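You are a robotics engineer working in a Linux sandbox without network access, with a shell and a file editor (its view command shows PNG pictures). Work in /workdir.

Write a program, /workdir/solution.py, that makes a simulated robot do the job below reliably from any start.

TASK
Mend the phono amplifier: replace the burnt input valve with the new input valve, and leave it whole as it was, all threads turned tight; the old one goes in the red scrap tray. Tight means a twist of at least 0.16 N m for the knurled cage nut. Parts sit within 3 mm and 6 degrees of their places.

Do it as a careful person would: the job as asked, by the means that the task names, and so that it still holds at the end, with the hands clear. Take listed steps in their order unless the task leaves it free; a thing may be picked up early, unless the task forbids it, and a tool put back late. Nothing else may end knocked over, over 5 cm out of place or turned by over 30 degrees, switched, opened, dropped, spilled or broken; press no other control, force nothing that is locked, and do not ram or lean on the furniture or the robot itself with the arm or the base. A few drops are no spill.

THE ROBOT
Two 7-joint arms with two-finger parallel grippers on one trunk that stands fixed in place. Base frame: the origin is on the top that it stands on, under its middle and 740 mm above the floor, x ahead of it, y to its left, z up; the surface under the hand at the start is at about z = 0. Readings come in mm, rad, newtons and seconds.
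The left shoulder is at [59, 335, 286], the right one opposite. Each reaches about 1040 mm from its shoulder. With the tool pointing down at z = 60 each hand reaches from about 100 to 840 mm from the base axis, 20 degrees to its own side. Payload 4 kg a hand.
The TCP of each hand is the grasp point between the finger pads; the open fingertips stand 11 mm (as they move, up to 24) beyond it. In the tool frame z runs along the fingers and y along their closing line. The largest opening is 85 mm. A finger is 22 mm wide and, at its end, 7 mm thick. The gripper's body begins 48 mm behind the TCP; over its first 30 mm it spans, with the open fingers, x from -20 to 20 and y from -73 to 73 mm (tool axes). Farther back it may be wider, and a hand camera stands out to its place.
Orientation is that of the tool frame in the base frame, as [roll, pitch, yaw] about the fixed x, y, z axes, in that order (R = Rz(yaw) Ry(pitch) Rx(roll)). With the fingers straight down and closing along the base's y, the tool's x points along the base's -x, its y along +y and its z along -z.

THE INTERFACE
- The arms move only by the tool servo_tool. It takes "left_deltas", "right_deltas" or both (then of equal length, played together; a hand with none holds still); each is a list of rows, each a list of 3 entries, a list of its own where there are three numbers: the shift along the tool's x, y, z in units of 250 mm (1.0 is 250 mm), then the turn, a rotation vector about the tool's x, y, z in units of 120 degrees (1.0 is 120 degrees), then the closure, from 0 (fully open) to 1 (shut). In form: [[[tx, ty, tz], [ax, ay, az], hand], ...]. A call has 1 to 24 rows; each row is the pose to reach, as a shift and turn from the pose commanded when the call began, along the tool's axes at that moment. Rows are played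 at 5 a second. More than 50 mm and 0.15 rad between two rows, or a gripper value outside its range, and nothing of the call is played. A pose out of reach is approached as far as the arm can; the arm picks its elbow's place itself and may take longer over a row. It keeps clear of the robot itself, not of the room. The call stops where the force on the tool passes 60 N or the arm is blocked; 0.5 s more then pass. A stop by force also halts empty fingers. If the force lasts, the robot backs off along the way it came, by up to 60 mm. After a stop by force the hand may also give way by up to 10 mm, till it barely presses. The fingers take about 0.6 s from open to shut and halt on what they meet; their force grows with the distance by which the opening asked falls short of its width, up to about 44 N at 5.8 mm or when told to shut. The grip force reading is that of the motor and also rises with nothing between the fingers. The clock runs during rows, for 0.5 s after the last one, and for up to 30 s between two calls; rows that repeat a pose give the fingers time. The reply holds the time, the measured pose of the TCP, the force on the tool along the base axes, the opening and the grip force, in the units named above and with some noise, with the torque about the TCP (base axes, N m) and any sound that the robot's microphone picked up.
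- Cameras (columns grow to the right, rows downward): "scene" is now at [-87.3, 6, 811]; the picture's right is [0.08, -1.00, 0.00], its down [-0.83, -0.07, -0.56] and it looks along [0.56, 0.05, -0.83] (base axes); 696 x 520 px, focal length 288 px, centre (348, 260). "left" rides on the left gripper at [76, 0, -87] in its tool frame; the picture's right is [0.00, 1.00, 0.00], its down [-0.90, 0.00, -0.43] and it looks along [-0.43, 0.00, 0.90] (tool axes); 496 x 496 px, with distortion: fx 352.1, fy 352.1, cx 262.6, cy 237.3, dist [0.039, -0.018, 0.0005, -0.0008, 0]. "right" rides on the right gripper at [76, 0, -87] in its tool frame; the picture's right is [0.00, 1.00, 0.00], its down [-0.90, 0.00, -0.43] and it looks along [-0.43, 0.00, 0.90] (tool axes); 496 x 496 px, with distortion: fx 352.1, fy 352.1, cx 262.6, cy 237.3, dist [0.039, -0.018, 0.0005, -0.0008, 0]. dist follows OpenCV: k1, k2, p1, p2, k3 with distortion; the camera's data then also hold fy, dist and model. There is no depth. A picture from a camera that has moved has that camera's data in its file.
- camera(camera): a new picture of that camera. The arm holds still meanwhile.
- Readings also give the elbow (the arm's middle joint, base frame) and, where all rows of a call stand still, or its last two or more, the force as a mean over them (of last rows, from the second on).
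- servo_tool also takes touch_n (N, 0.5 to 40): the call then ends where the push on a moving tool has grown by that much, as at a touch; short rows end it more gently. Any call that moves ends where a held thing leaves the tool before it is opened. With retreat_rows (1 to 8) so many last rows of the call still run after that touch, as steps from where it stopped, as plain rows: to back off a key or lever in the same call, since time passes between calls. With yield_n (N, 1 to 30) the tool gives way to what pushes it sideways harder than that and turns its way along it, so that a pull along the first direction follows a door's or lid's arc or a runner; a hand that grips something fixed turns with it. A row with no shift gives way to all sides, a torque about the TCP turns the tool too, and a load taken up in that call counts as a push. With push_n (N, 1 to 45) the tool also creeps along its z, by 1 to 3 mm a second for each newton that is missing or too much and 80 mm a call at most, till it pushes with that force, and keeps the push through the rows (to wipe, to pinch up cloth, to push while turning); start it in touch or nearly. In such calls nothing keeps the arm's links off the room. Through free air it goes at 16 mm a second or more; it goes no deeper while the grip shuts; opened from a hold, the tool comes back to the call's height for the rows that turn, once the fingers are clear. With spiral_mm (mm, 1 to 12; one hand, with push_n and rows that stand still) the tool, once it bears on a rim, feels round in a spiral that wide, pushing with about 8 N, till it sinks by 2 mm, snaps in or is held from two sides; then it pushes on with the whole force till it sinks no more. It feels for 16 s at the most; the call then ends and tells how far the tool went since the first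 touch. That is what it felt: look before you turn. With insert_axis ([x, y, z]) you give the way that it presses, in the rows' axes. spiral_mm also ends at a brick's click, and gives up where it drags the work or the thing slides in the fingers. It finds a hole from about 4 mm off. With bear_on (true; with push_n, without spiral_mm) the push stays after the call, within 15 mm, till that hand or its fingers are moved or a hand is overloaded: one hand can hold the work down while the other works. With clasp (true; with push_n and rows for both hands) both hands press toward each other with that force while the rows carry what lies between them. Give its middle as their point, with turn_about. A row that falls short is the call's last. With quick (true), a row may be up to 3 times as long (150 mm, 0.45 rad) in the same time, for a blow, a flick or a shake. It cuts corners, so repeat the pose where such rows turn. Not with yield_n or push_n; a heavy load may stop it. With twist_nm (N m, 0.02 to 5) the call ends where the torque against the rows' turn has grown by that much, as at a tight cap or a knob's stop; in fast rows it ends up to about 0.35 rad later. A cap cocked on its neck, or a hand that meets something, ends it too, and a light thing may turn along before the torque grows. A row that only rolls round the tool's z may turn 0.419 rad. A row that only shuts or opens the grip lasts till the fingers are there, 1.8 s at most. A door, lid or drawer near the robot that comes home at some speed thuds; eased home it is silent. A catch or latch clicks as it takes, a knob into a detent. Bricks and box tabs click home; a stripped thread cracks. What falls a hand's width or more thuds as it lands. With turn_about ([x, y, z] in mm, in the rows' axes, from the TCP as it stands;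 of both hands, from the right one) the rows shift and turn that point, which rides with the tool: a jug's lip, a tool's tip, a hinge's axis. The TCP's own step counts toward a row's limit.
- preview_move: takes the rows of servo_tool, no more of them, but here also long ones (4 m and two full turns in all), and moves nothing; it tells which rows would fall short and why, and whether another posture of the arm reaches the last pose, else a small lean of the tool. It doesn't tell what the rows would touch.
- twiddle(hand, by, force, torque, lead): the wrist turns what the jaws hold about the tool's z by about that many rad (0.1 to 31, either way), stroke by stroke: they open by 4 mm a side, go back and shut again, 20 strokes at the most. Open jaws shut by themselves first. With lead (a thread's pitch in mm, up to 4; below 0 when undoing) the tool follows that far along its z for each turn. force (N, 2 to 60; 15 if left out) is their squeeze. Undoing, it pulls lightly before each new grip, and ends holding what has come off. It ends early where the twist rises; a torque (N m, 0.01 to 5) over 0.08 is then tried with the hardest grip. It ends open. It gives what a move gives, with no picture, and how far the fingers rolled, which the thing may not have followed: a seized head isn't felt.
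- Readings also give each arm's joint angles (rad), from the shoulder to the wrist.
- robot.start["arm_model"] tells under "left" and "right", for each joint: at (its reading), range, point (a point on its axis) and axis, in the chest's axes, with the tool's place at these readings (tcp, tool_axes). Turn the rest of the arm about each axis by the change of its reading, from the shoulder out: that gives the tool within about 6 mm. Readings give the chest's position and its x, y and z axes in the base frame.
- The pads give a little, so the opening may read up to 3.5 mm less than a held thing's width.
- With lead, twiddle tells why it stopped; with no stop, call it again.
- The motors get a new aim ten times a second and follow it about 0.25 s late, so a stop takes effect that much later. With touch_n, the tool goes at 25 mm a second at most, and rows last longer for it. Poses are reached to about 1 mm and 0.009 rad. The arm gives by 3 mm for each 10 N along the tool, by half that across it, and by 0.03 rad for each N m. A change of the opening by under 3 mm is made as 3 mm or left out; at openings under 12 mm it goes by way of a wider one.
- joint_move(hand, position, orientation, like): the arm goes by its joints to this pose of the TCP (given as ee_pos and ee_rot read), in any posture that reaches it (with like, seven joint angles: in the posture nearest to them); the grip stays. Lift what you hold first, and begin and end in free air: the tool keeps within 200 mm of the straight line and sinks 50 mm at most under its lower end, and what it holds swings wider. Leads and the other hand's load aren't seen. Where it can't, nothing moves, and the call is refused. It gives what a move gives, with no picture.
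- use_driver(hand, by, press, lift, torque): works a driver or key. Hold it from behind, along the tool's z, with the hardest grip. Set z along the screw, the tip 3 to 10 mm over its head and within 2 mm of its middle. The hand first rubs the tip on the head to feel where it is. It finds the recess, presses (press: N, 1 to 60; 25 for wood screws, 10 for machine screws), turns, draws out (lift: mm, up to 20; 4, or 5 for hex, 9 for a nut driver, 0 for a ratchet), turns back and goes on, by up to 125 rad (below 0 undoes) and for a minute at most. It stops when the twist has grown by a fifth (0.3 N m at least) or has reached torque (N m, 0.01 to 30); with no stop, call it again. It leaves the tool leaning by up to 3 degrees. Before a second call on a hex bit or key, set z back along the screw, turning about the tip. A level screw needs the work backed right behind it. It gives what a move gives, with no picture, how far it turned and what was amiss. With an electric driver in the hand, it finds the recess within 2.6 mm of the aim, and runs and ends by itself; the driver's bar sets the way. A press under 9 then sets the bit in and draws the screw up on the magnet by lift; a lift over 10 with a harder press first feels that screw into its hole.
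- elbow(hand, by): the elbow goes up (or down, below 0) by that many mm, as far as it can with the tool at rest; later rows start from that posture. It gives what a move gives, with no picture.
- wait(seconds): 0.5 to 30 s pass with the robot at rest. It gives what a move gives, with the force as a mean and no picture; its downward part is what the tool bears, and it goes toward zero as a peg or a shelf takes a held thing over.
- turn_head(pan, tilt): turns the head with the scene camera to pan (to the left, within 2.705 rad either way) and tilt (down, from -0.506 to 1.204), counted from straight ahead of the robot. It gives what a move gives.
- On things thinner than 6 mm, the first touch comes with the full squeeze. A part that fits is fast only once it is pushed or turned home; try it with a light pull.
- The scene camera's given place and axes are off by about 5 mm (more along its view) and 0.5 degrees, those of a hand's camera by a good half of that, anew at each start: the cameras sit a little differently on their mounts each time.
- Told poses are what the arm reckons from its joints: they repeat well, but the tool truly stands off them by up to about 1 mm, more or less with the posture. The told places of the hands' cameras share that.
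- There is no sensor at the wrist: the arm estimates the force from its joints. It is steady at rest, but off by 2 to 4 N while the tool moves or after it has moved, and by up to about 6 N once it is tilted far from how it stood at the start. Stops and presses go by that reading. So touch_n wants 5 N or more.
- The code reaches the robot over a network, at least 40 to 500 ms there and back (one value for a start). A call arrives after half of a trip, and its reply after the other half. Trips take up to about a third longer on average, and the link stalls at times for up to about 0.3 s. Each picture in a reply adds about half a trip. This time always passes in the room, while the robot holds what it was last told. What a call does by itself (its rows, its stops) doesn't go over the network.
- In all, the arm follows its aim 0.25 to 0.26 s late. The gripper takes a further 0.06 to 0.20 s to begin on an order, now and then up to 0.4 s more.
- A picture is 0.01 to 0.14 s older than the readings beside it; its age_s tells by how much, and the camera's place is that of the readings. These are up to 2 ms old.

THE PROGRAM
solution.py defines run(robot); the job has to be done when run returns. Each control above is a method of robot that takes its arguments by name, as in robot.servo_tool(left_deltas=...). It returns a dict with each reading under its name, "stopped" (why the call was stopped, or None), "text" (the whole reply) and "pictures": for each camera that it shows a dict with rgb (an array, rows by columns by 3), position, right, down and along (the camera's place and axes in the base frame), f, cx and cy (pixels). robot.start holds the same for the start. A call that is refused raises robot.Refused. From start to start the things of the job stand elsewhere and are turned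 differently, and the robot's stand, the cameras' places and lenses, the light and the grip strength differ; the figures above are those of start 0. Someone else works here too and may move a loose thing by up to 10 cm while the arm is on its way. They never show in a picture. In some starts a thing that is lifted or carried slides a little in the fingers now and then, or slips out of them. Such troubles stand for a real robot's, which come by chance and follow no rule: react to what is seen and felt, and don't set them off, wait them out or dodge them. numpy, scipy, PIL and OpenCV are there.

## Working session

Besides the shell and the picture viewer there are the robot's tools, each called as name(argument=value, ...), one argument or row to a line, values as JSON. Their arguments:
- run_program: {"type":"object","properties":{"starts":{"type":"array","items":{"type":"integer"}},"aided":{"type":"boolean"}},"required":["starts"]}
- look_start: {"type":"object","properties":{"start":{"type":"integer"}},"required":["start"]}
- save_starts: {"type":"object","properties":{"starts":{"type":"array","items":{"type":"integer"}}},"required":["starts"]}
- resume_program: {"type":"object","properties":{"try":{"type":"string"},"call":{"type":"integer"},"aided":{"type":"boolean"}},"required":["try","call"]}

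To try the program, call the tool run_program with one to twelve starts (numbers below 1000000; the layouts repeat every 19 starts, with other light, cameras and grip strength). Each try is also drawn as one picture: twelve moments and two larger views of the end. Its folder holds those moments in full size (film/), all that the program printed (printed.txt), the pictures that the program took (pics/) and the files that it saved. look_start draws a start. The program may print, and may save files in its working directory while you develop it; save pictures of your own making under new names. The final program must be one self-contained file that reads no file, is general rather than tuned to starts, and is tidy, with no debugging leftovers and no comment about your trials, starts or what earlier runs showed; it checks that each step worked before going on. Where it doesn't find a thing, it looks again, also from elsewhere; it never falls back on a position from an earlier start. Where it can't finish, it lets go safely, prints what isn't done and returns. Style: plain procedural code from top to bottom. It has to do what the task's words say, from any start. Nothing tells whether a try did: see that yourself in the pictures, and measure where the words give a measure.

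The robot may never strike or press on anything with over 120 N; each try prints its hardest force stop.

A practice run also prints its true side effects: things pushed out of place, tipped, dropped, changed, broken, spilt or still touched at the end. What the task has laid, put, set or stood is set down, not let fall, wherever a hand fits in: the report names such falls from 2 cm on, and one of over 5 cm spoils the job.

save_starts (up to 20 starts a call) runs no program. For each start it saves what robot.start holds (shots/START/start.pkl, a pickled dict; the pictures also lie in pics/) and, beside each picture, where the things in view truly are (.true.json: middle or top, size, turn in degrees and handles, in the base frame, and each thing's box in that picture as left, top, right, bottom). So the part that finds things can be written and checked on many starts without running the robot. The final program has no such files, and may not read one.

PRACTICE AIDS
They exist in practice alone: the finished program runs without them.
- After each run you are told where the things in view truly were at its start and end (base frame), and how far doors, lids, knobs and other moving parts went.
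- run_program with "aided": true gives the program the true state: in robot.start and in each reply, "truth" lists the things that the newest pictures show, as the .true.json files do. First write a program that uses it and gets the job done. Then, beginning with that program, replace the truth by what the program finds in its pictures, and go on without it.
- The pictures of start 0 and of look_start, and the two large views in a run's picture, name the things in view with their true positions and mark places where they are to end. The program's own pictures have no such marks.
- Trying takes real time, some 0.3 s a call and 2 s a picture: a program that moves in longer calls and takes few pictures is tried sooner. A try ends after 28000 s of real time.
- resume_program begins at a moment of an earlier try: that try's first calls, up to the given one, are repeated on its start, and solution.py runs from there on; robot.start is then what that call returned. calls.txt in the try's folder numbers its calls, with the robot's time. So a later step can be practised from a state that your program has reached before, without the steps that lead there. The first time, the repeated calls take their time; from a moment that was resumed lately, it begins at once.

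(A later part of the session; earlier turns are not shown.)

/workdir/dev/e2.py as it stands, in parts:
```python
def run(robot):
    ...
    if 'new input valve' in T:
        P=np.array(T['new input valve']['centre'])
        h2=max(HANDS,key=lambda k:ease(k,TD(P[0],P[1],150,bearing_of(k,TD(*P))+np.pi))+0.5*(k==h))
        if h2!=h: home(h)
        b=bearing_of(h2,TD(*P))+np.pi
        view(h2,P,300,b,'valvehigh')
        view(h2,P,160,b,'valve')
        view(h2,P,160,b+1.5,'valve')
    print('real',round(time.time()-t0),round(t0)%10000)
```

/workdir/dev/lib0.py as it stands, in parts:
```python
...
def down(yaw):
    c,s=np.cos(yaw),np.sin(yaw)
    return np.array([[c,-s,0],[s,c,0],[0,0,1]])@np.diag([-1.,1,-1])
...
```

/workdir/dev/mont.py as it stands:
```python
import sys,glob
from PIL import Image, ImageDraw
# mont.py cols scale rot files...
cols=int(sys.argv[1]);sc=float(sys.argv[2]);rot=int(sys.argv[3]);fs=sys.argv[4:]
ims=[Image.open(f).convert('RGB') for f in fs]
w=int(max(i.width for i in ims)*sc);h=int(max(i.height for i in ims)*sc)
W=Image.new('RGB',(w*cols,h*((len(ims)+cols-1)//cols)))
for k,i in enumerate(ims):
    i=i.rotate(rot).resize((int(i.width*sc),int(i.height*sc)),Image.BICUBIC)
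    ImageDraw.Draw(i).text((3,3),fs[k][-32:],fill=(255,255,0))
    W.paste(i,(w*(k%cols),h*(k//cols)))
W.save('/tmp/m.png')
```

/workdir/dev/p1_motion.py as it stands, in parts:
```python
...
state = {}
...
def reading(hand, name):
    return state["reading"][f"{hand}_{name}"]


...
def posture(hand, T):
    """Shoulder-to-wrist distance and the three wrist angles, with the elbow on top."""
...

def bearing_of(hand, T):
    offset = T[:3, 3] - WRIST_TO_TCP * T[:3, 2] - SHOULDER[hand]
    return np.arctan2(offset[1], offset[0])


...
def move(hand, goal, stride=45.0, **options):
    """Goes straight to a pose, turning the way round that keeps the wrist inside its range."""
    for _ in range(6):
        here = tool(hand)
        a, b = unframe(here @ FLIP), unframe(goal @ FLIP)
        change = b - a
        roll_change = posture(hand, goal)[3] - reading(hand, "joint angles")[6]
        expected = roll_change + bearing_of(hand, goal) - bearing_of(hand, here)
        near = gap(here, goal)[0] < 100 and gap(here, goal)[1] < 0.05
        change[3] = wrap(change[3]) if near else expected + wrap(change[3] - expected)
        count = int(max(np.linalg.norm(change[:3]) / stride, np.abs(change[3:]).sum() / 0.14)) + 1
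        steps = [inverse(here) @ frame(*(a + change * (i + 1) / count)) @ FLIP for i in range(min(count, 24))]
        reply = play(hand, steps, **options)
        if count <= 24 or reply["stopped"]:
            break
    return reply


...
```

```bash
cd /workdir; grep -h -E "skip|\['" runs/*/log.txt | grep -v "^turn\|^elbow" | tail -20 | cut -c1-300; ls runs
```

```text
amp t60.0 l [436.2, 141.6, 290.5] [-86.3, -1.5, 1.2] F [0.4, 0.2, 0.0] T [-0.01, 0.03, -0.06] w 85.3 gf 0.2 q [1.0, 1.62, 1.14, 2.05, 3.06] ['left hand out of reach, approached as far as the arm can: row 4 (row 4: joint 6, 7 at its end (1 is at the shoulder); short by 34.0 mm and 0.017 rad)']
skip survey (np.float64(775.1660235566195), np.float64(-2.6407626473053715e-17), np.float64(2.014829921697342), np.float64(-8.244045742972319e-17))
survey t61.3 l [436.2, 141.9, 290.7] [-86.2, -1.6, 1.3] F [0.4, 0.2, 0.1] T [-0.03, 0.03, -0.04] w 85.3 gf 0.0 q [1.0, 1.63, 1.14, 2.05, 3.06] ['left hand out of reach, approached as far as the arm can: row 1 (row 1: joint 6, 7 at its end (1 is at the shoulder); short by 9.0 mm and 0.122 rad)']
survey t64.6 l [433.1, 141.7, 298.5] [-86.7, -1.6, 1.8] F [-0.2, 0.4, 0.6] T [-0.07, -0.08, -0.03] w 85.3 gf 0.0 q [0.99, 1.62, 1.13, 2.05, 3.06] ['left hand out of reach, approached as far as the arm can: row 1 (row 1: joint 6, 7 at its end (1 is at the shoulder); short by 16.0 mm and 0.122 rad)']
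valvehigh t67.9 l [432.1, 141.6, 299.5] [-86.7, -1.6, 1.8] F [0.2, 0.6, 0.0] T [-0.12, 0.01, -0.03] w 85.3 gf 0.0 q [0.99, 1.62, 1.12, 2.05, 3.06] ['left hand out of reach, approached as far as the arm can: row 1 (row 1: joint 6, 7 at its end (1 is at the shoulder); short by 13.0 mm and 0.122 rad)']
valve t71.1 l [431.0, 141.3, 297.9] [-87.3, -2.0, 2.1] F [0.4, 0.9, 0.5] T [-0.14, 0.04, 0.0] w 85.3 gf 0.3 q [0.98, 1.64, 1.13, 2.05, 3.06] ['left hand out of reach, approached as far as the arm can: row 1 (row 1: joint 6, 7 at its end (1 is at the shoulder); short by 14.0 mm and 0.122 rad)']
valve t74.4 l [432.0, 142.5, 294.7] [-87.3, -2.0, 2.1] F [-0.1, 0.3, 0.5] T [-0.12, 0.0, -0.03] w 85.3 gf 0.1 q [0.99, 1.64, 1.13, 2.04, 3.06] ['left hand out of reach, approached as far as the arm can: row 1 (row 1: joint 6, 7 at its end (1 is at the shoulder); short by 37.0 mm and 0.07 rad)']
home t5.7 l [328.3, 335.7, 389.4] [-66.9, -0.2, 0.1] F [-0.9, 0.0, 0.1] T [0.07, -0.25, -0.15] w 85.2 gf 0.0 q [-2.31, 1.68, 0.71, 2.05, 3.06] ['left hand out of reach, approached as far as the arm can: row 9 (row 9: joint 6, 7 at its end (1 is at the shoulder); short by 11.0 mm and 0.052 rad)']
home t4.3 l [422.5, 276.2, 388.7] [-62.6, -0.3, 0.1] F [-1.2, 0.3, -0.1] T [-0.01, -0.19, 0.07] w 85.3 gf 0.1 q [-2.08, 1.44, 0.89, 2.05, 3.06] ['left hand out of reach, approached as far as the arm can: row 9 (row 9: joint 6, 7 at its end (1 is at the shoulder); short by 36.0 mm and 0.122 rad)']
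amphigh t23.4 l [408.4, 247.7, 377.1] [-72.3, -1.4, 1.2] F [-1.2, 1.1, 1.2] T [0.01, -0.19, 0.07] w 85.3 gf 0.0 q [-2.16, 1.52, 0.92, 2.05, 3.06] ['left hand out of reach, approached as far as the arm can: row 1 (row 1: joint 6, 7 at its end (1 is at the shoulder); short by 11.0 mm and 0.122 rad)']
skip amp (np.float64(649.58908642497), np.float64(0.0), np.float64(1.4086610590453694), np.float64(-2.971895921556932))
amp t33.5 l [397.3, 228.1, 365.0] [-79.1, -2.3, 2.0] F [-0.4, 1.8, 1.7] T [-0.14, -0.03, 0.15] w 85.3 gf 0.0 q [-2.21, 1.59, 0.94, 2.05, 3.06] ['left hand out of reach, approached as far as the arm can: row 1 (row 1: joint 6, 7 at its end (1 is at the shoulder); short by 11.0 mm and 0.122 rad)']
amp t35.9 l [394.8, 222.5, 363.4] [-80.6, -2.3, 2.0] F [-2.4, 1.1, 0.2] T [-0.11, -0.35, 0.14] w 85.3 gf 0.1 q [-2.21, 1.6, 0.94, 2.04, 3.07] ['left hand out of reach, approached as far as the arm can: row 1 (row 1: joint 6, 7 at its end (1 is at the shoulder); short by 17.0 mm and 0.122 rad)']
amp t39.1 l [347.9, 51.4, 310.9] [-105.6, -1.7, 1.6] F [-1.1, 1.6, 0.7] T [-0.08, -0.15, 0.0] w 85.3 gf 0.1 q [-2.14, 1.6, 1.1, 2.05, 3.07] ['left hand out of reach, approached as far as the arm can: row 3 (row 3: joint 6, 7 at its end (1 is at the shoulder); short by 22.0 mm and 0.052 rad)']
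survey t41.5 l [345.3, 50.8, 309.9] [-106.0, -1.7, 1.6] F [0.1, -0.1, 0.1] T [0.24, 0.04, 0.01] w 85.3 gf 0.1 q [-2.14, 1.6, 1.1, 2.05, 3.07] ['left hand out of reach, approached as far as the arm can: row 1 (row 1: joint 6, 7 at its end (1 is at the shoulder); short by 14.0 mm and 0.122 rad)']
survey t42.4 l [344.4, 49.7, 309.9] [-106.4, -2.0, 2.0] F [-0.2, 0.6, -1.0] T [0.1, -0.01, 0.01] w 85.3 gf 0.1 q [-2.15, 1.61, 1.1, 2.04, 3.07] ['left hand out of reach, approached as far as the arm can: row 1 (row 1: joint 6, 7 at its end (1 is at the shoulder); short by 9.0 mm and 0.122 rad)']
survey t44.8 l [344.3, 49.6, 309.7] [-106.4, -2.0, 1.9] F [-0.1, 0.7, -1.0] T [0.1, 0.0, 0.02] w 85.3 gf 0.0 q [-2.15, 1.61, 1.1, 2.04, 3.07] ['left hand out of reach, approached as far as the arm can: row 1 (row 1: joint 6, 7 at its end (1 is at the shoulder); short by 21.0 mm and 0.122 rad)']
valvehigh t45.7 l [343.5, 49.6, 308.9] [-106.4, -2.0, 1.9] F [-0.7, 2.4, 0.2] T [-0.22, -0.03, 0.03] w 85.3 gf 0.2 q [-2.15, 1.62, 1.1, 2.05, 3.06] ['left hand out of reach, approached as far as the arm can: row 1 (row 1: joint 6, 7 at its end (1 is at the shoulder); short by 8.0 mm and 0.122 rad)']
valve t48.1 l [342.5, 49.9, 307.7] [-106.9, -2.0, 1.9] F [-1.2, 1.1, 0.8] T [-0.07, -0.11, 0.06] w 85.3 gf 0.1 q [-2.15, 1.62, 1.1, 2.05, 3.06] ['left hand out of reach, approached as far as the arm can: row 1 (row 1: joint 6, 7 at its end (1 is at the shoulder); short by 10.0 mm and 0.122 rad)']
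valve t50.5 l [342.6, 49.9, 304.9] [-107.4, -1.8, 2.4] F [-0.6, 1.4, 0.5] T [-0.17, -0.05, 0.16] w 85.3 gf 0.0 q [-2.15, 1.63, 1.11, 2.04, 3.06] ['left hand out of reach, approached as far as the arm can: row 1 (row 1: joint 6, 7 at its end (1 is at the shoulder); short by 39.0 mm and 0.105 rad)']
002_start0
003_start0
004_start0
005_start0
006_start0
007_start0
008_start0
009_start1
009_start10
009_start2
009_start3
009_start4
009_start5
```

```bash
cd /workdir/dev; python3 - <<'E'
s=open('p1_motion.py').read()
s=s.replace('''roll_change = posture(hand, goal)[3] - reading(hand, "joint angles")[6]''','''roll_change = posture(hand, goal)[3] - wrist_roll(hand)''')
s=s.replace('''def bearing_of(hand, T):''','''def wrist_roll(hand):
    """The last joint's angle, counted anticlockwise from above for a tool that points down."""
    model = state["robot"].start["arm_model"][hand]
    return -np.sign(np.dot(model["axis"][6], model["tool_axes"][2])) * reading(hand, "joint angles")[6]


def bearing_of(hand, T):''')
open('p1_motion.py','w').write(s)
s=open('e2.py').read()
s=s.replace("    print('real',round(time.time()-t0),round(t0)%10000)\n","")
open('e2.py','w').write(s)
E
rm -rf ../runs/009_start*/s0*; cat p1_motion.py dbg.py e2.py > ../solution.py
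```

```text
(no output)
```

run_program(
  starts=[1,2,3,4,5,6,8,9,10,13,15,16],
  aided=true,
)

```text
start 1: the program ran to its end; ended at 58 s after 38 calls; force stops 0; side effects: none; picture: runs/010_start1/film.png
truly, at the start (base frame, mm): phono amplifier chassis middle [460.0, -13.0, 74.0], turned 52.0 degrees; valve retainer bar middle [478.0, -27.0, 119.0], turned 52.0 degrees; valve cage middle [478.0, -27.0, 93.0], turned 52.0 degrees; output valve middle [477.0, -27.0, 87.0], turned 52.0 degrees; output valve middle [508.0, 12.0, 87.0], turned 52.0 degrees; new input valve middle [305.0, -73.0, 21.0], turned -163.0 degrees; valve shield middle [447.0, -66.0, 85.0], turned 52.0 degrees; knurled cage nut middle [423.0, -96.0, 134.0], turned 52.0 degrees; knurled cage nut middle [532.0, 42.0, 134.0], turned 52.0 degrees; burnt input valve middle [447.0, -66.0, 81.0], turned 52.0 degrees; red scrap tray top [599.0, 173.0, 15.0], turned 44.0 degrees; phono amplifier leaflet middle [273.0, 266.0, 133.0], turned 51.0 degrees; beige work board middle [422.0, -18.0, 10.0], turned 44.0 degrees
truly, at the end (base frame, mm): phono amplifier chassis middle [460.0, -13.0, 74.0], turned 52.0 degrees; valve cage middle [478.0, -27.0, 93.0], turned 52.0 degrees; output valve middle [477.0, -27.0, 87.0], turned 52.0 degrees; output valve middle [508.0, 12.0, 87.0], turned 52.0 degrees; new input valve middle [305.0, -73.0, 21.0], turned -163.0 degrees; knurled cage nut middle [423.0, -96.0, 134.0], turned 52.0 degrees; knurled cage nut middle [532.0, 42.0, 134.0], turned 52.0 degrees; red scrap tray top [599.0, 173.0, 15.0], turned 44.0 degrees; beige work board middle [422.0, -18.0, 10.0], turned 44.0 degrees; phono amplifier leaflet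 middle [273.0, 266.0, 133.0], turned 51.0 degrees; scrap tray middle [599.0, 173.0, 25.0], turned 44.0 degrees; band t-shirt middle [-110.0, -183.0, 39.0], its own corners (two of the hem, then the upper outer ends) [[-173.0, -157.0, 1.0], [-104.0, -160.0, 1.0], [-51.0, -265.0, 1.0], [-125.0, -226.0, 1.0]], the middle of its top edge [-111.0, -210.0, 73.0], 15% lying open
truly, parts that move: postal scale on button slides from 0 (shut) to 3 (open) mm: -0 at the start, -0 to -0 on the way, -0 at the end

start 2: the program ran to its end; ended at 68 s after 36 calls; force stops 0; side effects: none; picture: runs/010_start2/film.png
truly, at the start (base frame, mm): phono amplifier chassis middle [301.0, -133.0, 74.0], turned 8.0 degrees; valve retainer bar middle [304.0, -155.0, 119.0], turned 8.0 degrees; valve cage middle [304.0, -155.0, 93.0], turned 8.0 degrees; output valve middle [304.0, -155.0, 87.0], turned 8.0 degrees; output valve middle [354.0, -148.0, 87.0], turned 8.0 degrees; new input valve middle [501.0, -75.0, 21.0], turned 173.0 degrees; valve shield middle [255.0, -162.0, 85.0], turned 8.0 degrees; knurled cage nut middle [217.0, -168.0, 134.0], turned 8.0 degrees; knurled cage nut middle [391.0, -142.0, 134.0], turned 8.0 degrees; burnt input valve middle [255.0, -162.0, 81.0], turned 8.0 degrees; red scrap tray top [611.0, 173.0, 15.0], turned 46.0 degrees; beige work board middle [440.0, -23.0, 10.0], turned 46.0 degrees; scrap tray middle [611.0, 173.0, 25.0], turned 46.0 degrees; phono amplifier leaflet middle [200.0, 203.0, 133.0], turned 48.0 degrees
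truly, at the end (base frame, mm): phono amplifier chassis middle [301.0, -133.0, 74.0], turned 8.0 degrees; valve retainer bar middle [304.0, -155.0, 119.0], turned 8.0 degrees; valve cage middle [304.0, -155.0, 93.0], turned 8.0 degrees; output valve middle [304.0, -155.0, 87.0], turned 8.0 degrees; output valve middle [354.0, -148.0, 87.0], turned 8.0 degrees; new input valve middle [501.0, -75.0, 21.0], turned 173.0 degrees; valve shield middle [255.0, -162.0, 85.0], turned 8.0 degrees; knurled cage nut middle [217.0, -168.0, 134.0], turned 8.0 degrees; knurled cage nut middle [391.0, -142.0, 134.0], turned 8.0 degrees; red scrap tray top [611.0, 173.0, 15.0], turned 46.0 degrees; beige work board middle [440.0, -23.0, 10.0], turned 46.0 degrees; scrap tray middle [611.0, 173.0, 25.0], turned 46.0 degrees; phono amplifier leaflet middle [200.0, 203.0, 133.0], turned 48.0 degrees

start 3: the program ran to its end; ended at 60 s after 34 calls; force stops 0; side effects: none; picture: runs/010_start3/film.png
truly, at the start (base frame, mm): phono amplifier chassis middle [526.0, 36.0, 74.0], turned 89.0 degrees; valve retainer bar middle [548.0, 35.0, 119.0], turned 89.0 degrees; valve cage middle [548.0, 35.0, 93.0], turned 89.0 degrees; output valve middle [548.0, 35.0, 87.0], turned 89.0 degrees; output valve middle [549.0, 85.0, 87.0], turned 89.0 degrees; new input valve middle [570.0, 198.0, 21.0], turned -60.0 degrees; valve shield middle [547.0, -15.0, 85.0], turned 89.0 degrees; knurled cage nut middle [546.0, -53.0, 134.0], turned 89.0 degrees; knurled cage nut middle [549.0, 123.0, 134.0], turned 89.0 degrees; red scrap tray top [515.0, 346.0, 15.0], turned 90.0 degrees; phono amplifier leaflet middle [219.0, -6.0, 133.0], turned 88.0 degrees; beige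 work board middle [530.0, 86.0, 10.0], turned 90.0 degrees
truly, at the end (base frame, mm): phono amplifier chassis middle [526.0, 36.0, 74.0], turned 89.0 degrees; valve retainer bar middle [548.0, 35.0, 119.0], turned 89.0 degrees; valve cage middle [548.0, 35.0, 93.0], turned 89.0 degrees; output valve middle [548.0, 35.0, 87.0], turned 89.0 degrees; output valve middle [549.0, 85.0, 87.0], turned 89.0 degrees; new input valve middle [570.0, 198.0, 21.0], turned -60.0 degrees; valve shield middle [547.0, -15.0, 85.0], turned 89.0 degrees; knurled cage nut middle [546.0, -53.0, 134.0], turned 89.0 degrees; knurled cage nut middle [549.0, 123.0, 134.0], turned 89.0 degrees; red scrap tray top [515.0, 346.0, 15.0], turned 90.0 degrees; beige work board middle [530.0, 86.0, 10.0], turned 90.0 degrees; scrap tray middle [515.0, 346.0, 25.0], turned 90.0 degrees; phono amplifier leaflet middle [219.0, -6.0, 133.0], turned 88.0 degrees; band t-shirt middle [252.0, -407.0, 39.0], its own corners (two of the hem, then the upper outer ends) [[189.0, -433.0, 1.0], [240.0, -386.0, 1.0], [351.0, -423.0, 1.0], [272.0, -448.0, 1.0]], the middle of its top edge [270.0, -427.0, 73.0], 15% lying open

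start 4: the program ran to its end; ended at 66 s after 40 calls; force stops 0; side effects: none; picture: runs/010_start4/film.png
truly, at the start (base frame, mm): phono amplifier chassis middle [458.0, -110.0, 74.0], turned 165.0 degrees; valve retainer bar middle [464.0, -89.0, 119.0], turned 165.0 degrees; valve cage middle [464.0, -89.0, 93.0], turned 165.0 degrees; output valve middle [464.0, -89.0, 87.0], turned 165.0 degrees; output valve middle [416.0, -77.0, 87.0], turned 165.0 degrees; new input valve middle [544.0, 15.0, 21.0], turned 42.0 degrees; valve shield middle [512.0, -102.0, 85.0], turned 165.0 degrees; knurled cage nut middle [549.0, -111.0, 134.0], turned 165.0 degrees; knurled cage nut middle [379.0, -67.0, 134.0], turned 165.0 degrees; red scrap tray top [220.0, 158.0, 15.0], turned 134.0 degrees; beige work board middle [413.0, -17.0, 10.0], turned 134.0 degrees; scrap tray middle [220.0, 158.0, 25.0], turned 134.0 degrees; phono amplifier leaflet middle [185.0, -208.0, 133.0], turned 130.0 degrees
truly, at the end (base frame, mm): phono amplifier chassis middle [458.0, -110.0, 74.0], turned 165.0 degrees; valve retainer bar middle [464.0, -89.0, 119.0], turned 165.0 degrees; valve cage middle [464.0, -89.0, 93.0], turned 165.0 degrees; output valve middle [464.0, -89.0, 87.0], turned 165.0 degrees; output valve middle [416.0, -77.0, 87.0], turned 165.0 degrees; new input valve middle [544.0, 15.0, 21.0], turned 42.0 degrees; valve shield middle [512.0, -102.0, 85.0], turned 165.0 degrees; knurled cage nut middle [549.0, -111.0, 134.0], turned 165.0 degrees; knurled cage nut middle [379.0, -67.0, 134.0], turned 165.0 degrees; red scrap tray top [220.0, 158.0, 15.0], turned 134.0 degrees; beige work board middle [413.0, -17.0, 10.0], turned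 134.0 degrees; scrap tray middle [220.0, 158.0, 25.0], turned 134.0 degrees; phono amplifier leaflet middle [185.0, -208.0, 133.0], turned 130.0 degrees

start 5: the program ran to its end; ended at 51 s after 36 calls; force stops 0; side effects: none; picture: runs/010_start5/film.png
truly, at the start (base frame, mm): phono amplifier chassis middle [305.0, -158.0, 74.0], turned 37.0 degrees; valve cage middle [318.0, -176.0, 93.0], turned 37.0 degrees; output valve middle [358.0, -145.0, 87.0], turned 37.0 degrees; new input valve middle [428.0, 42.0, 21.0], turned 120.0 degrees; valve shield middle [278.0, -206.0, 85.0], turned 37.0 degrees; knurled cage nut middle [248.0, -229.0, 134.0], turned 37.0 degrees; knurled cage nut middle [388.0, -122.0, 134.0], turned 37.0 degrees; red scrap tray top [590.0, 164.0, 15.0], turned 44.0 degrees; beige work board middle [414.0, -28.0, 10.0], turned 44.0 degrees; scrap tray middle [590.0, 164.0, 25.0], turned 44.0 degrees
truly, at the end (base frame, mm): phono amplifier chassis middle [305.0, -158.0, 74.0], turned 37.0 degrees; valve retainer bar middle [318.0, -176.0, 119.0], turned 37.0 degrees; valve cage middle [318.0, -176.0, 93.0], turned 37.0 degrees; output valve middle [318.0, -176.0, 87.0], turned 37.0 degrees; output valve middle [358.0, -145.0, 87.0], turned 37.0 degrees; new input valve middle [428.0, 42.0, 21.0], turned 120.0 degrees; valve shield middle [278.0, -206.0, 85.0], turned 37.0 degrees; knurled cage nut middle [248.0, -229.0, 134.0], turned 37.0 degrees; knurled cage nut middle [388.0, -122.0, 134.0], turned 37.0 degrees; red scrap tray top [590.0, 164.0, 15.0], turned 44.0 degrees; beige work board middle [414.0, -28.0, 10.0], turned 44.0 degrees; scrap tray middle [590.0, 164.0, 25.0], turned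 44.0 degrees; phono amplifier leaflet middle [237.0, 253.0, 133.0], turned 45.0 degrees; synth lead plug middle [678.0, 349.0, 7.0], turned 45.0 degrees

start 6: the program ran to its end; ended at 59 s after 36 calls; force stops 0; side effects: none; picture: runs/010_start6/film.png
truly, at the start (base frame, mm): phono amplifier chassis middle [451.0, -45.0, 74.0], turned 45.0 degrees; valve retainer bar middle [466.0, -61.0, 119.0], turned 45.0 degrees; valve cage middle [466.0, -61.0, 93.0], turned 45.0 degrees; output valve middle [466.0, -61.0, 87.0], turned 45.0 degrees; output valve middle [502.0, -26.0, 87.0], turned 45.0 degrees; new input valve middle [660.0, 135.0, 21.0], turned 64.0 degrees; valve shield middle [431.0, -96.0, 85.0], turned 45.0 degrees; knurled cage nut middle [403.0, -123.0, 134.0], turned 45.0 degrees; knurled cage nut middle [529.0, 1.0, 134.0], turned 45.0 degrees; burnt input valve middle [431.0, -96.0, 81.0], turned 45.0 degrees; red scrap tray top [600.0, 191.0, 15.0], turned 45.0 degrees; phono amplifier leaflet middle [228.0, 215.0, 133.0], turned 45.0 degrees; beige work board middle [428.0, -5.0, 10.0], turned 45.0 degrees
truly, at the end (base frame, mm): phono amplifier chassis middle [451.0, -45.0, 74.0], turned 45.0 degrees; valve retainer bar middle [466.0, -61.0, 119.0], turned 45.0 degrees; valve cage middle [466.0, -61.0, 93.0], turned 45.0 degrees; output valve middle [466.0, -61.0, 87.0], turned 45.0 degrees; output valve middle [502.0, -26.0, 87.0], turned 45.0 degrees; new input valve middle [660.0, 135.0, 21.0], turned 64.0 degrees; valve shield middle [431.0, -96.0, 85.0], turned 45.0 degrees; knurled cage nut middle [403.0, -123.0, 134.0], turned 45.0 degrees; knurled cage nut middle [529.0, 1.0, 134.0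], turned 45.0 degrees; red scrap tray top [600.0, 191.0, 15.0], turned 45.0 degrees; scrap tray middle [600.0, 191.0, 25.0], turned 45.0 degrees; synth lead plug middle [678.0, 349.0, 7.0], turned 45.0 degrees; beige work board middle [428.0, -5.0, 10.0], turned 45.0 degrees; synth lead plug middle [672.0, 408.0, 7.0], turned 45.0 degrees; synth lead plug middle [736.0, 407.0, 7.0], turned 45.0 degrees; synth lead plug middle [730.0, 466.0, 7.0], turned 45.0 degrees

start 8: the program ran to its end; ended at 59 s after 36 calls; force stops 0; side effects: none; picture: runs/010_start8/film.png
truly, at the start (base frame, mm): phono amplifier chassis middle [294.0, -135.0, 74.0], turned 69.0 degrees; valve retainer bar middle [315.0, -143.0, 119.0], turned 69.0 degrees; valve cage middle [315.0, -143.0, 93.0], turned 69.0 degrees; output valve middle [315.0, -143.0, 87.0], turned 69.0 degrees; output valve middle [333.0, -96.0, 87.0], turned 69.0 degrees; new input valve middle [656.0, 142.0, 21.0], turned 137.0 degrees; valve shield middle [297.0, -189.0, 85.0], turned 69.0 degrees; knurled cage nut middle [283.0, -225.0, 134.0], turned 69.0 degrees; knurled cage nut middle [346.0, -61.0, 134.0], turned 69.0 degrees; burnt input valve middle [297.0, -189.0, 81.0], turned 69.0 degrees; red scrap tray top [602.0, 186.0, 15.0], turned 46.0 degrees; beige work board middle [433.0, -12.0, 10.0], turned 46.0 degrees; phono amplifier leaflet middle [236.0, 219.0, 133.0], turned 48.0 degrees; scrap tray middle [602.0, 186.0, 25.0], turned 46.0 degrees
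truly, at the end (base frame, mm): phono amplifier chassis middle [294.0, -135.0, 74.0], turned 69.0 degrees; valve retainer bar middle [315.0, -143.0, 119.0], turned 69.0 degrees; valve cage middle [315.0, -143.0, 93.0], turned 69.0 degrees; output valve middle [315.0, -143.0, 87.0], turned 69.0 degrees; output valve middle [333.0, -96.0, 87.0], turned 69.0 degrees; new input valve middle [656.0, 142.0, 21.0], turned 137.0 degrees; valve shield middle [297.0, -189.0, 85.0], turned 69.0 degrees; knurled cage nut middle [283.0, -225.0, 134.0], turned 69.0 degrees; knurled cage nut middle [346.0, -61.0, 134.0], turned 69.0 degrees; red scrap tray top [602.0, 186.0, 15.0], turned 46.0 degrees; scrap tray middle [602.0, 186.0, 25.0], turned 46.0 degrees; synth lead plug middle [678.0, 349.0, 7.0], turned 45.0 degrees; beige work board middle [433.0, -12.0, 10.0], turned 46.0 degrees; synth lead plug middle [673.0, 408.0, 7.0], turned 45.0 degrees; synth lead plug middle [736.0, 406.0, 7.0], turned 45.0 degrees; synth lead middle [581.0, 469.0, 3.0]

start 9: the program ran to its end; ended at 49 s after 32 calls; force stops 0; side effects: none; picture: runs/010_start9/film.png
truly, at the start (base frame, mm): phono amplifier chassis middle [565.0, 0.0, 74.0], turned 73.0 degrees; valve retainer bar middle [587.0, -6.0, 119.0], turned 73.0 degrees; valve cage middle [587.0, -6.0, 93.0], turned 73.0 degrees; output valve middle [586.0, -6.0, 87.0], turned 73.0 degrees; output valve middle [601.0, 42.0, 87.0], turned 73.0 degrees; new input valve middle [597.0, 329.0, 21.0], turned 88.0 degrees; valve shield middle [572.0, -54.0, 85.0], turned 73.0 degrees; knurled cage nut middle [561.0, -90.0, 134.0], turned 73.0 degrees; knurled cage nut middle [612.0, 78.0, 134.0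], turned 73.0 degrees; red scrap tray top [499.0, 319.0, 15.0], turned 92.0 degrees; scrap tray middle [499.0, 319.0, 25.0], turned 92.0 degrees; beige work board middle [521.0, 60.0, 10.0], turned 92.0 degrees; phono amplifier leaflet middle [203.0, -10.0, 133.0], turned 90.0 degrees
truly, at the end (base frame, mm): phono amplifier chassis middle [565.0, 0.0, 74.0], turned 73.0 degrees; valve cage middle [587.0, -6.0, 93.0], turned 73.0 degrees; output valve middle [586.0, -6.0, 87.0], turned 73.0 degrees; output valve middle [601.0, 42.0, 87.0], turned 73.0 degrees; new input valve middle [597.0, 329.0, 21.0], turned 88.0 degrees; valve shield middle [572.0, -54.0, 85.0], turned 73.0 degrees; knurled cage nut middle [561.0, -90.0, 134.0], turned 73.0 degrees; knurled cage nut middle [612.0, 78.0, 134.0], turned 73.0 degrees; red scrap tray top [499.0, 319.0, 15.0], turned 92.0 degrees; scrap tray middle [499.0, 319.0, 25.0], turned 92.0 degrees; beige work board middle [521.0, 60.0, 10.0], turned 92.0 degrees; band t-shirt middle [252.0, -407.0, 39.0], its own corners (two of the hem, then the upper outer ends) [[189.0, -433.0, 1.0], [239.0, -386.0, 1.0], [351.0, -423.0, 1.0], [272.0, -448.0, 1.0]], the middle of its top edge [270.0, -427.0, 73.0], 15% lying open; synth lead middle [279.0, 543.0, 3.0]

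start 10: the program ran to its end; ended at 51 s after 32 calls; force stops 0; side effects: none; picture: runs/010_start10/film.png
truly, at the start (base frame, mm): phono amplifier chassis middle [424.0, -26.0, 74.0], turned 156.0 degrees; valve retainer bar middle [433.0, -6.0, 119.0], turned 156.0 degrees; valve cage middle [433.0, -6.0, 93.0], turned 156.0 degrees; output valve middle [432.0, -6.0, 87.0], turned 156.0 degrees; output valve middle [387.0, 15.0, 87.0], turned 156.0 degrees; new input valve middle [356.0, 216.0, 21.0], turned 156.0 degrees; valve shield middle [478.0, -26.0, 85.0], turned 156.0 degrees; knurled cage nut middle [513.0, -41.0, 134.0], turned 156.0 degrees; knurled cage nut middle [352.0, 30.0, 134.0], turned 156.0 degrees; red scrap tray top [164.0, 179.0, 15.0], turned 136.0 degrees; phono amplifier leaflet middle [225.0, -250.0, 133.0], turned 135.0 degrees; scrap tray middle [164.0, 179.0, 25.0], turned 136.0 degrees; beige work board middle [363.0, 10.0, 10.0], turned 136.0 degrees
truly, at the end (base frame, mm): phono amplifier chassis middle [424.0, -26.0, 74.0], turned 156.0 degrees; valve cage middle [433.0, -6.0, 93.0], turned 156.0 degrees; output valve middle [387.0, 15.0, 87.0], turned 156.0 degrees; new input valve middle [356.0, 216.0, 21.0], turned 156.0 degrees; knurled cage nut middle [513.0, -41.0, 134.0], turned 156.0 degrees; knurled cage nut middle [352.0, 30.0, 134.0], turned 156.0 degrees; red scrap tray top [164.0, 179.0, 15.0], turned 136.0 degrees; scrap tray middle [164.0, 179.0, 25.0], turned 136.0 degrees; beige work board middle [363.0, 10.0, 10.0], turned 136.0 degrees; synth lead plug middle [5.0, 254.0, 7.0], turned 135.0 degrees; band t-shirt middle [537.0, -534.0, 39.0], its own corners (two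 of the hem, then the upper outer ends) [[511.0, -597.0, 1.0], [513.0, -528.0, 1.0], [618.0, -475.0, 1.0], [580.0, -549.0, 1.0]], the middle of its top edge [564.0, -535.0, 73.0], 15% lying open; synth lead plug middle [-54.0, 248.0, 7.0], turned 135.0 degrees; synth lead plug middle [-53.0, 312.0, 7.0], turned 135.0 degrees

start 13: the program ran to its end; ended at 54 s after 36 calls; force stops 0; side effects: none; picture: runs/010_start13/film.png
truly, at the start (base frame, mm): phono amplifier chassis middle [381.0, -66.0, 74.0], turned 112.0 degrees; valve retainer bar middle [401.0, -58.0, 119.0], turned 112.0 degrees; valve cage middle [401.0, -58.0, 93.0], turned 112.0 degrees; output valve middle [401.0, -58.0, 87.0], turned 112.0 degrees; output valve middle [383.0, -11.0, 87.0], turned 112.0 degrees; new input valve middle [236.0, 103.0, 21.0], turned -4.0 degrees; valve shield middle [420.0, -104.0, 85.0], turned 112.0 degrees; knurled cage nut middle [434.0, -139.0, 134.0], turned 112.0 degrees; knurled cage nut middle [369.0, 24.0, 134.0], turned 112.0 degrees; red scrap tray top [166.0, 180.0, 15.0], turned 135.0 degrees; phono amplifier leaflet middle [183.0, -216.0, 133.0], turned 137.0 degrees; beige work board middle [361.0, 7.0, 10.0], turned 135.0 degrees
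truly, at the end (base frame, mm): phono amplifier chassis middle [381.0, -66.0, 74.0], turned 112.0 degrees; valve retainer bar middle [401.0, -58.0, 119.0], turned 112.0 degrees; valve cage middle [401.0, -58.0, 93.0], turned 112.0 degrees; output valve middle [401.0, -58.0, 87.0], turned 112.0 degrees; output valve middle [383.0, -11.0, 87.0], turned 112.0 degrees; new input valve middle [236.0, 103.0, 21.0], turned -4.0 degrees; valve shield middle [420.0, -104.0, 85.0], turned 112.0 degrees; knurled cage nut middle [434.0, -139.0, 134.0], turned 112.0 degrees; knurled cage nut middle [369.0, 24.0, 134.0], turned 112.0 degrees; red scrap tray top [166.0, 180.0, 15.0], turned 135.0 degrees; scrap tray middle [166.0, 180.0, 25.0], turned 135.0 degrees; beige work board middle [361.0, 7.0, 10.0], turned 135.0 degrees; phono amplifier leaflet middle [183.0, -216.0, 133.0], turned 137.0 degrees; synth lead plug middle [5.0, 254.0, 7.0], turned 135.0 degrees; synth lead plug middle [-54.0, 248.0, 7.0], turned 135.0 degrees; synth lead middle [-116.0, 157.0, 3.0]

start 15: the program ran to its end; ended at 82 s after 40 calls; force stops 0; side effects: none; picture: runs/010_start15/film.png
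truly, at the start (base frame, mm): phono amplifier chassis middle [395.0, -80.0, 74.0], turned 12.0 degrees; valve retainer bar middle [400.0, -102.0, 119.0], turned 12.0 degrees; valve cage middle [400.0, -102.0, 93.0], turned 12.0 degrees; output valve middle [399.0, -102.0, 87.0], turned 12.0 degrees; output valve middle [448.0, -91.0, 87.0], turned 12.0 degrees; new input valve middle [657.0, -44.0, 10.0], turned 159.0 degrees; valve shield middle [350.0, -112.0, 85.0], turned 12.0 degrees; knurled cage nut middle [313.0, -119.0, 134.0], turned 12.0 degrees; knurled cage nut middle [485.0, -84.0, 134.0], turned 12.0 degrees; red scrap tray top [594.0, 179.0, 15.0], turned 46.0 degrees; phono amplifier leaflet middle [285.0, 278.0, 133.0], turned 41.0 degrees; beige work board middle [425.0, -20.0, 10.0], turned 46.0 degrees
truly, at the end (base frame, mm): phono amplifier chassis middle [395.0, -80.0, 74.0], turned 12.0 degrees; valve cage middle [400.0, -102.0, 93.0], turned 12.0 degrees; output valve middle [448.0, -91.0, 87.0], turned 12.0 degrees; new input valve middle [657.0, -44.0, 10.0], turned 159.0 degrees; knurled cage nut middle [313.0, -119.0, 134.0], turned 12.0 degrees; knurled cage nut middle [485.0, -84.0, 134.0], turned 12.0 degrees; red scrap tray top [594.0, 179.0, 15.0], turned 46.0 degrees; scrap tray middle [594.0, 179.0, 25.0], turned 46.0 degrees; beige work board middle [425.0, -20.0, 10.0], turned 46.0 degrees; postal scale middle [113.0, 792.0, 139.0], turned 135.0 degrees; cd mailer middle [14.0, 580.0, 138.0], turned 135.0 degrees; synth lead plug middle [678.0, 349.0, 7.0], turned 45.0 degrees; phono amplifier leaflet middle [285.0, 278.0, 133.0], turned 41.0 degrees

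start 16: the program ran to its end; ended at 39 s after 26 calls; force stops 0; side effects: none; picture: runs/010_start16/film.png
truly, at the start (base frame, mm): phono amplifier chassis middle [455.0, -86.0, 74.0], turned 39.0 degrees; valve retainer bar middle [469.0, -103.0, 119.0], turned 39.0 degrees; valve cage middle [469.0, -103.0, 93.0], turned 39.0 degrees; output valve middle [469.0, -103.0, 87.0], turned 39.0 degrees; output valve middle [508.0, -71.0, 87.0], turned 39.0 degrees; new input valve middle [686.0, 17.0, 21.0], turned -149.0 degrees; valve shield middle [430.0, -134.0, 85.0], turned 39.0 degrees; knurled cage nut middle [400.0, -158.0, 134.0], turned 39.0 degrees; knurled cage nut middle [537.0, -47.0, 134.0], turned 39.0 degrees; burnt input valve middle [430.0, -134.0, 81.0], turned 39.0 degrees; red scrap tray top [607.0, 176.0, 15.0], turned 46.0 degrees; phono amplifier leaflet middle [268.0, 248.0, 133.0], turned 53.0 degrees; scrap tray middle [607.0, 176.0, 25.0], turned 46.0 degrees; beige work board middle [438.0, -21.0, 10.0], turned 46.0 degrees
truly, at the end (base frame, mm): phono amplifier chassis middle [455.0, -86.0, 74.0], turned 39.0 degrees; valve retainer bar middle [469.0, -103.0, 119.0], turned 39.0 degrees; valve cage middle [469.0, -103.0, 93.0], turned 39.0 degrees; output valve middle [469.0, -103.0, 87.0], turned 39.0 degrees; output valve middle [508.0, -71.0, 87.0], turned 39.0 degrees; new input valve middle [686.0, 17.0, 21.0], turned -149.0 degrees; valve shield middle [430.0, -134.0, 85.0], turned 39.0 degrees; knurled cage nut middle [400.0, -158.0, 134.0], turned 39.0 degrees; knurled cage nut middle [537.0, -47.0, 134.0], turned 39.0 degrees; red scrap tray top [607.0, 176.0, 15.0], turned 46.0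 degrees; beige work board middle [438.0, -21.0, 10.0], turned 46.0 degrees; scrap tray middle [607.0, 176.0, 25.0], turned 46.0 degrees; postal scale middle [113.0, 792.0, 139.0], turned 135.0 degrees; cd mailer middle [14.0, 580.0, 138.0], turned 135.0 degrees; phono amplifier leaflet middle [268.0, 248.0, 133.0], turned 53.0 degrees
```

```bash
cd /workdir; grep -E "skip|\['" runs/010*/log.txt | cut -c1-60,160-330 | sed 's/np.float64//g' | cut -c1-200 | head -20; head -8 runs/010_start1/log.txt | cut -c1-200
```

```text
runs/010_start1/log.txt:skip amp ((632.33914598285
runs/010_start10/log.txt:skip amp ((579.4869154990084))
runs/010_start10/log.txt:skip survey ((777.9185261
runs/010_start13/log.txt:skip amp ((529.8079538994694))
runs/010_start15/log.txt:skip valvehigh ((762.6153
runs/010_start16/log.txt:skip amp ((548.0526803496
runs/010_start16/log.txt:skip survey ((820.082735767794434e-16))
runs/010_start16/log.txt:skip valvehigh ((809.1354
runs/010_start16/log.txt:skip valve ((727.46385502
runs/010_start16/log.txt:skip valve ((741.09549131
runs/010_start2/log.txt:skip amp ((625.92331413991
runs/010_start3/log.txt:skip survey ((775.16602355972319e-17))
runs/010_start5/log.txt:skip amp ((649.58908642497
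runs/010_start6/log.txt:skip amp ((645.298454242408))
runs/010_start6/log.txt:skip valvehigh ((731.40913
runs/010_start8/log.txt:skip valvehigh ((726.0463321849284e-16))
runs/010_start9/log.txt:skip amp ((700.53516341048
runs/010_start9/log.txt:skip survey ((791.47067967
home t7.9 l [290.7, 589.7, 401.0] [-132.1, 0.1, 0.0] F [-1.3, 0.7, -1.4] T [0.01, 0.0, 0.02] w 85.0 gf 0.1 q [0.29, 1.48, -0.02, 1.58, 0.04] 
home t15.8 r [290.6, -589.5, 399.9] [132.1, 0.5, -0.2] F [0.3, 1.6, 1.0] T [-0.15, -0.01, -0.09] w 85.0 gf 0.0 q [-0.62, 1.47, 0.06, 1.58, -0.05] 
amphigh t24.7 l [481.4, -22.5, 301.2] [52.3, -0.0, -0.1] F [-1.4, -0.5, 0.1] T [0.17, -0.1, -0.08] w 85.0 gf 0.6 q [-0.59, 1.03, 0.35, 1.53, 1.31] 
    [640.81   0.     1.5   -1.53]
skip amp (np.float64(632.3391459828554), np.float64(0.0), np.float64(1.3624923833873408), np.float64(-3.0942907938367443))
amp t26.2 l [501.3, 3.3, 179.1] [51.7, 0.1, -0.0] F [-1.8, -0.4, -2.7] T [0.04, -0.19, -0.03] w 85.0 gf 0.1 q [-0.56, 1.3, 0.39, 1.21, 1.32] 
    [589.23   0.     1.16  -1.59]
amp t29.6 l [459.8, -12.4, 236.0] [141.8, -0.1, 0.0] F [-1.0, 0.2, -1.6] T [0.0, -0.05, -0.13] w 85.0 gf 0.0 q [-0.2, 1.3, 0.11, 1.27, -0.13] 
```

```bash
cd /workdir; python3 dev/mont.py 4 0.72 0 runs/010*/s001_scene_home.png
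```

```text
(no output)
```

View /tmp/m.png

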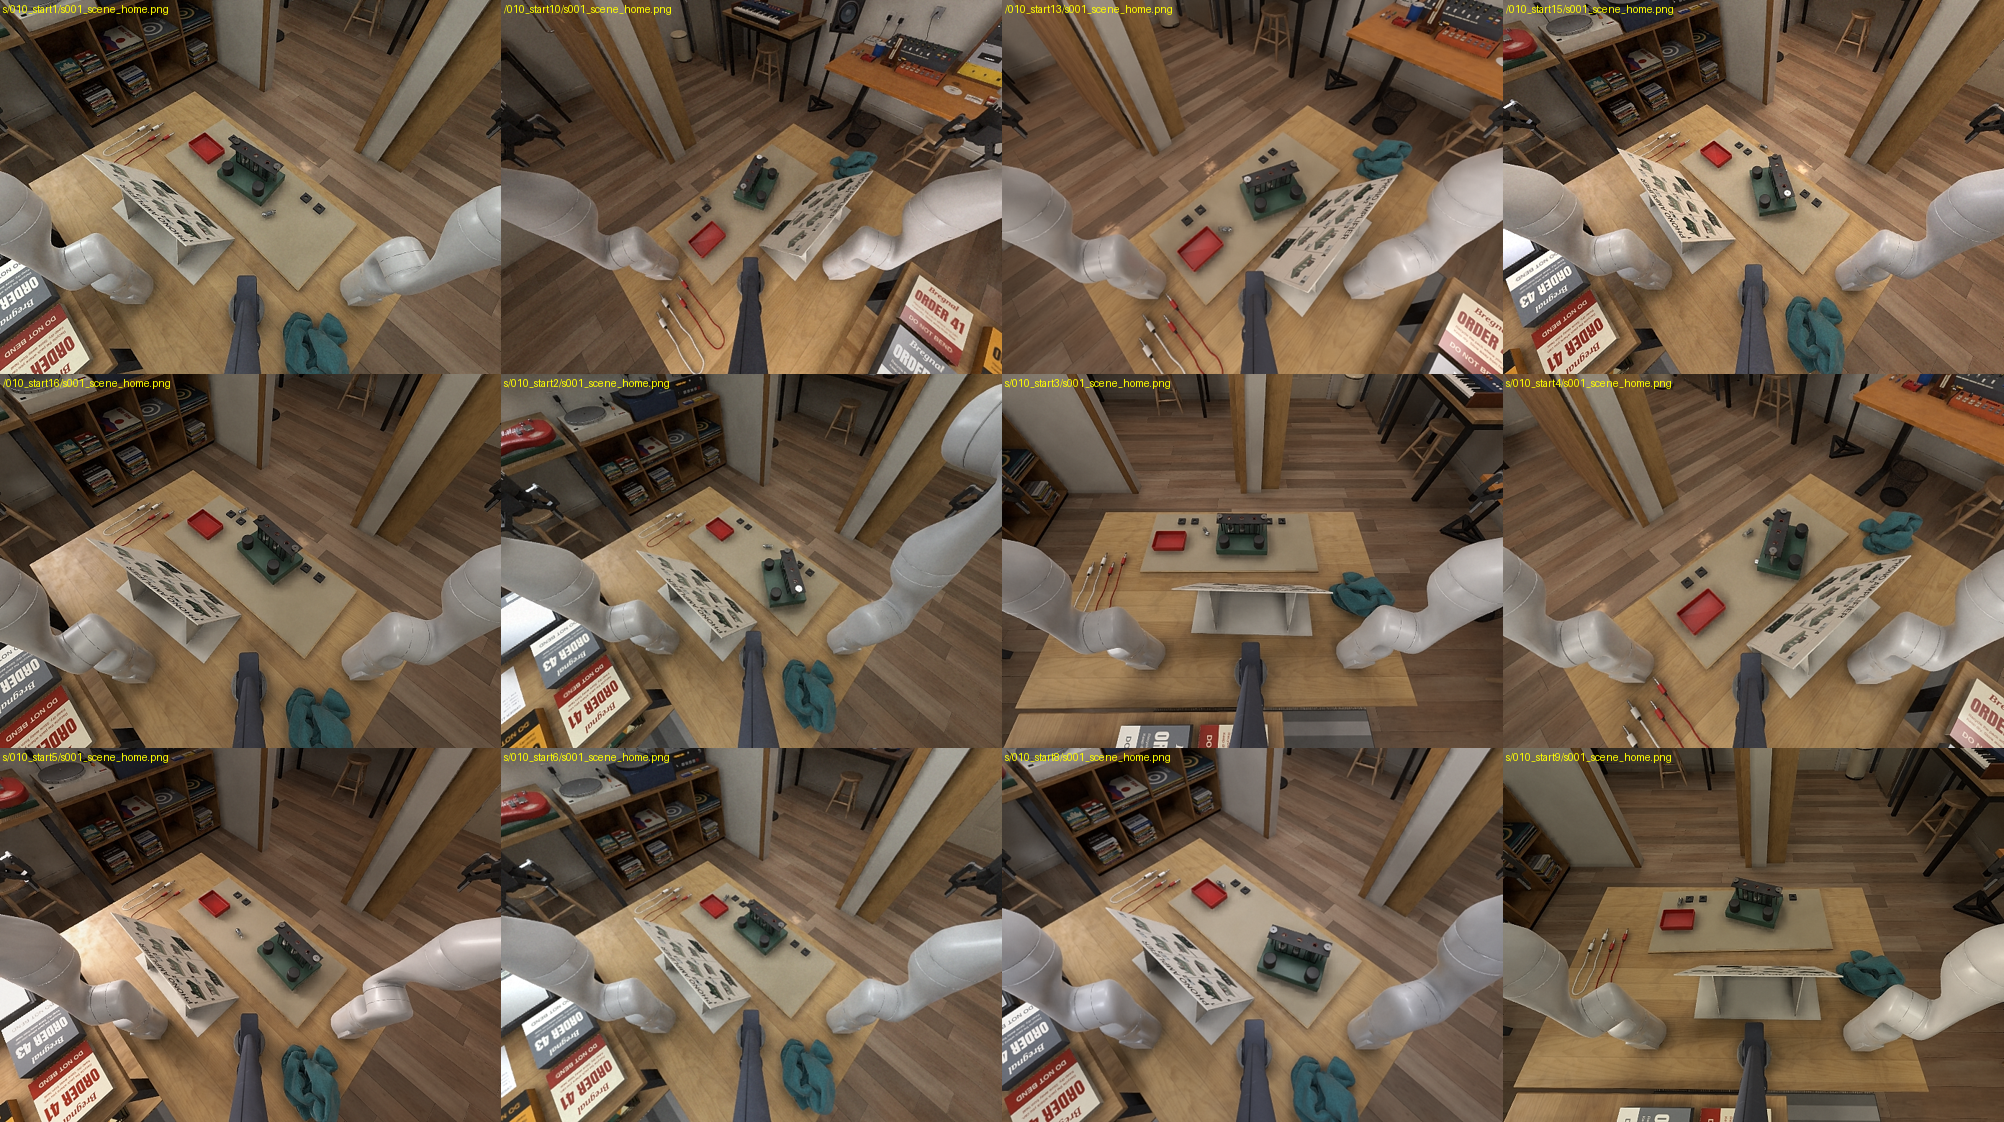

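```bash
cd /workdir; python3 dev/mont.py 5 0.8 180 $(ls runs/010*/s*_valve.png | head -20); cp /tmp/m.png /tmp/m1.png
```

```text
(no output)
```

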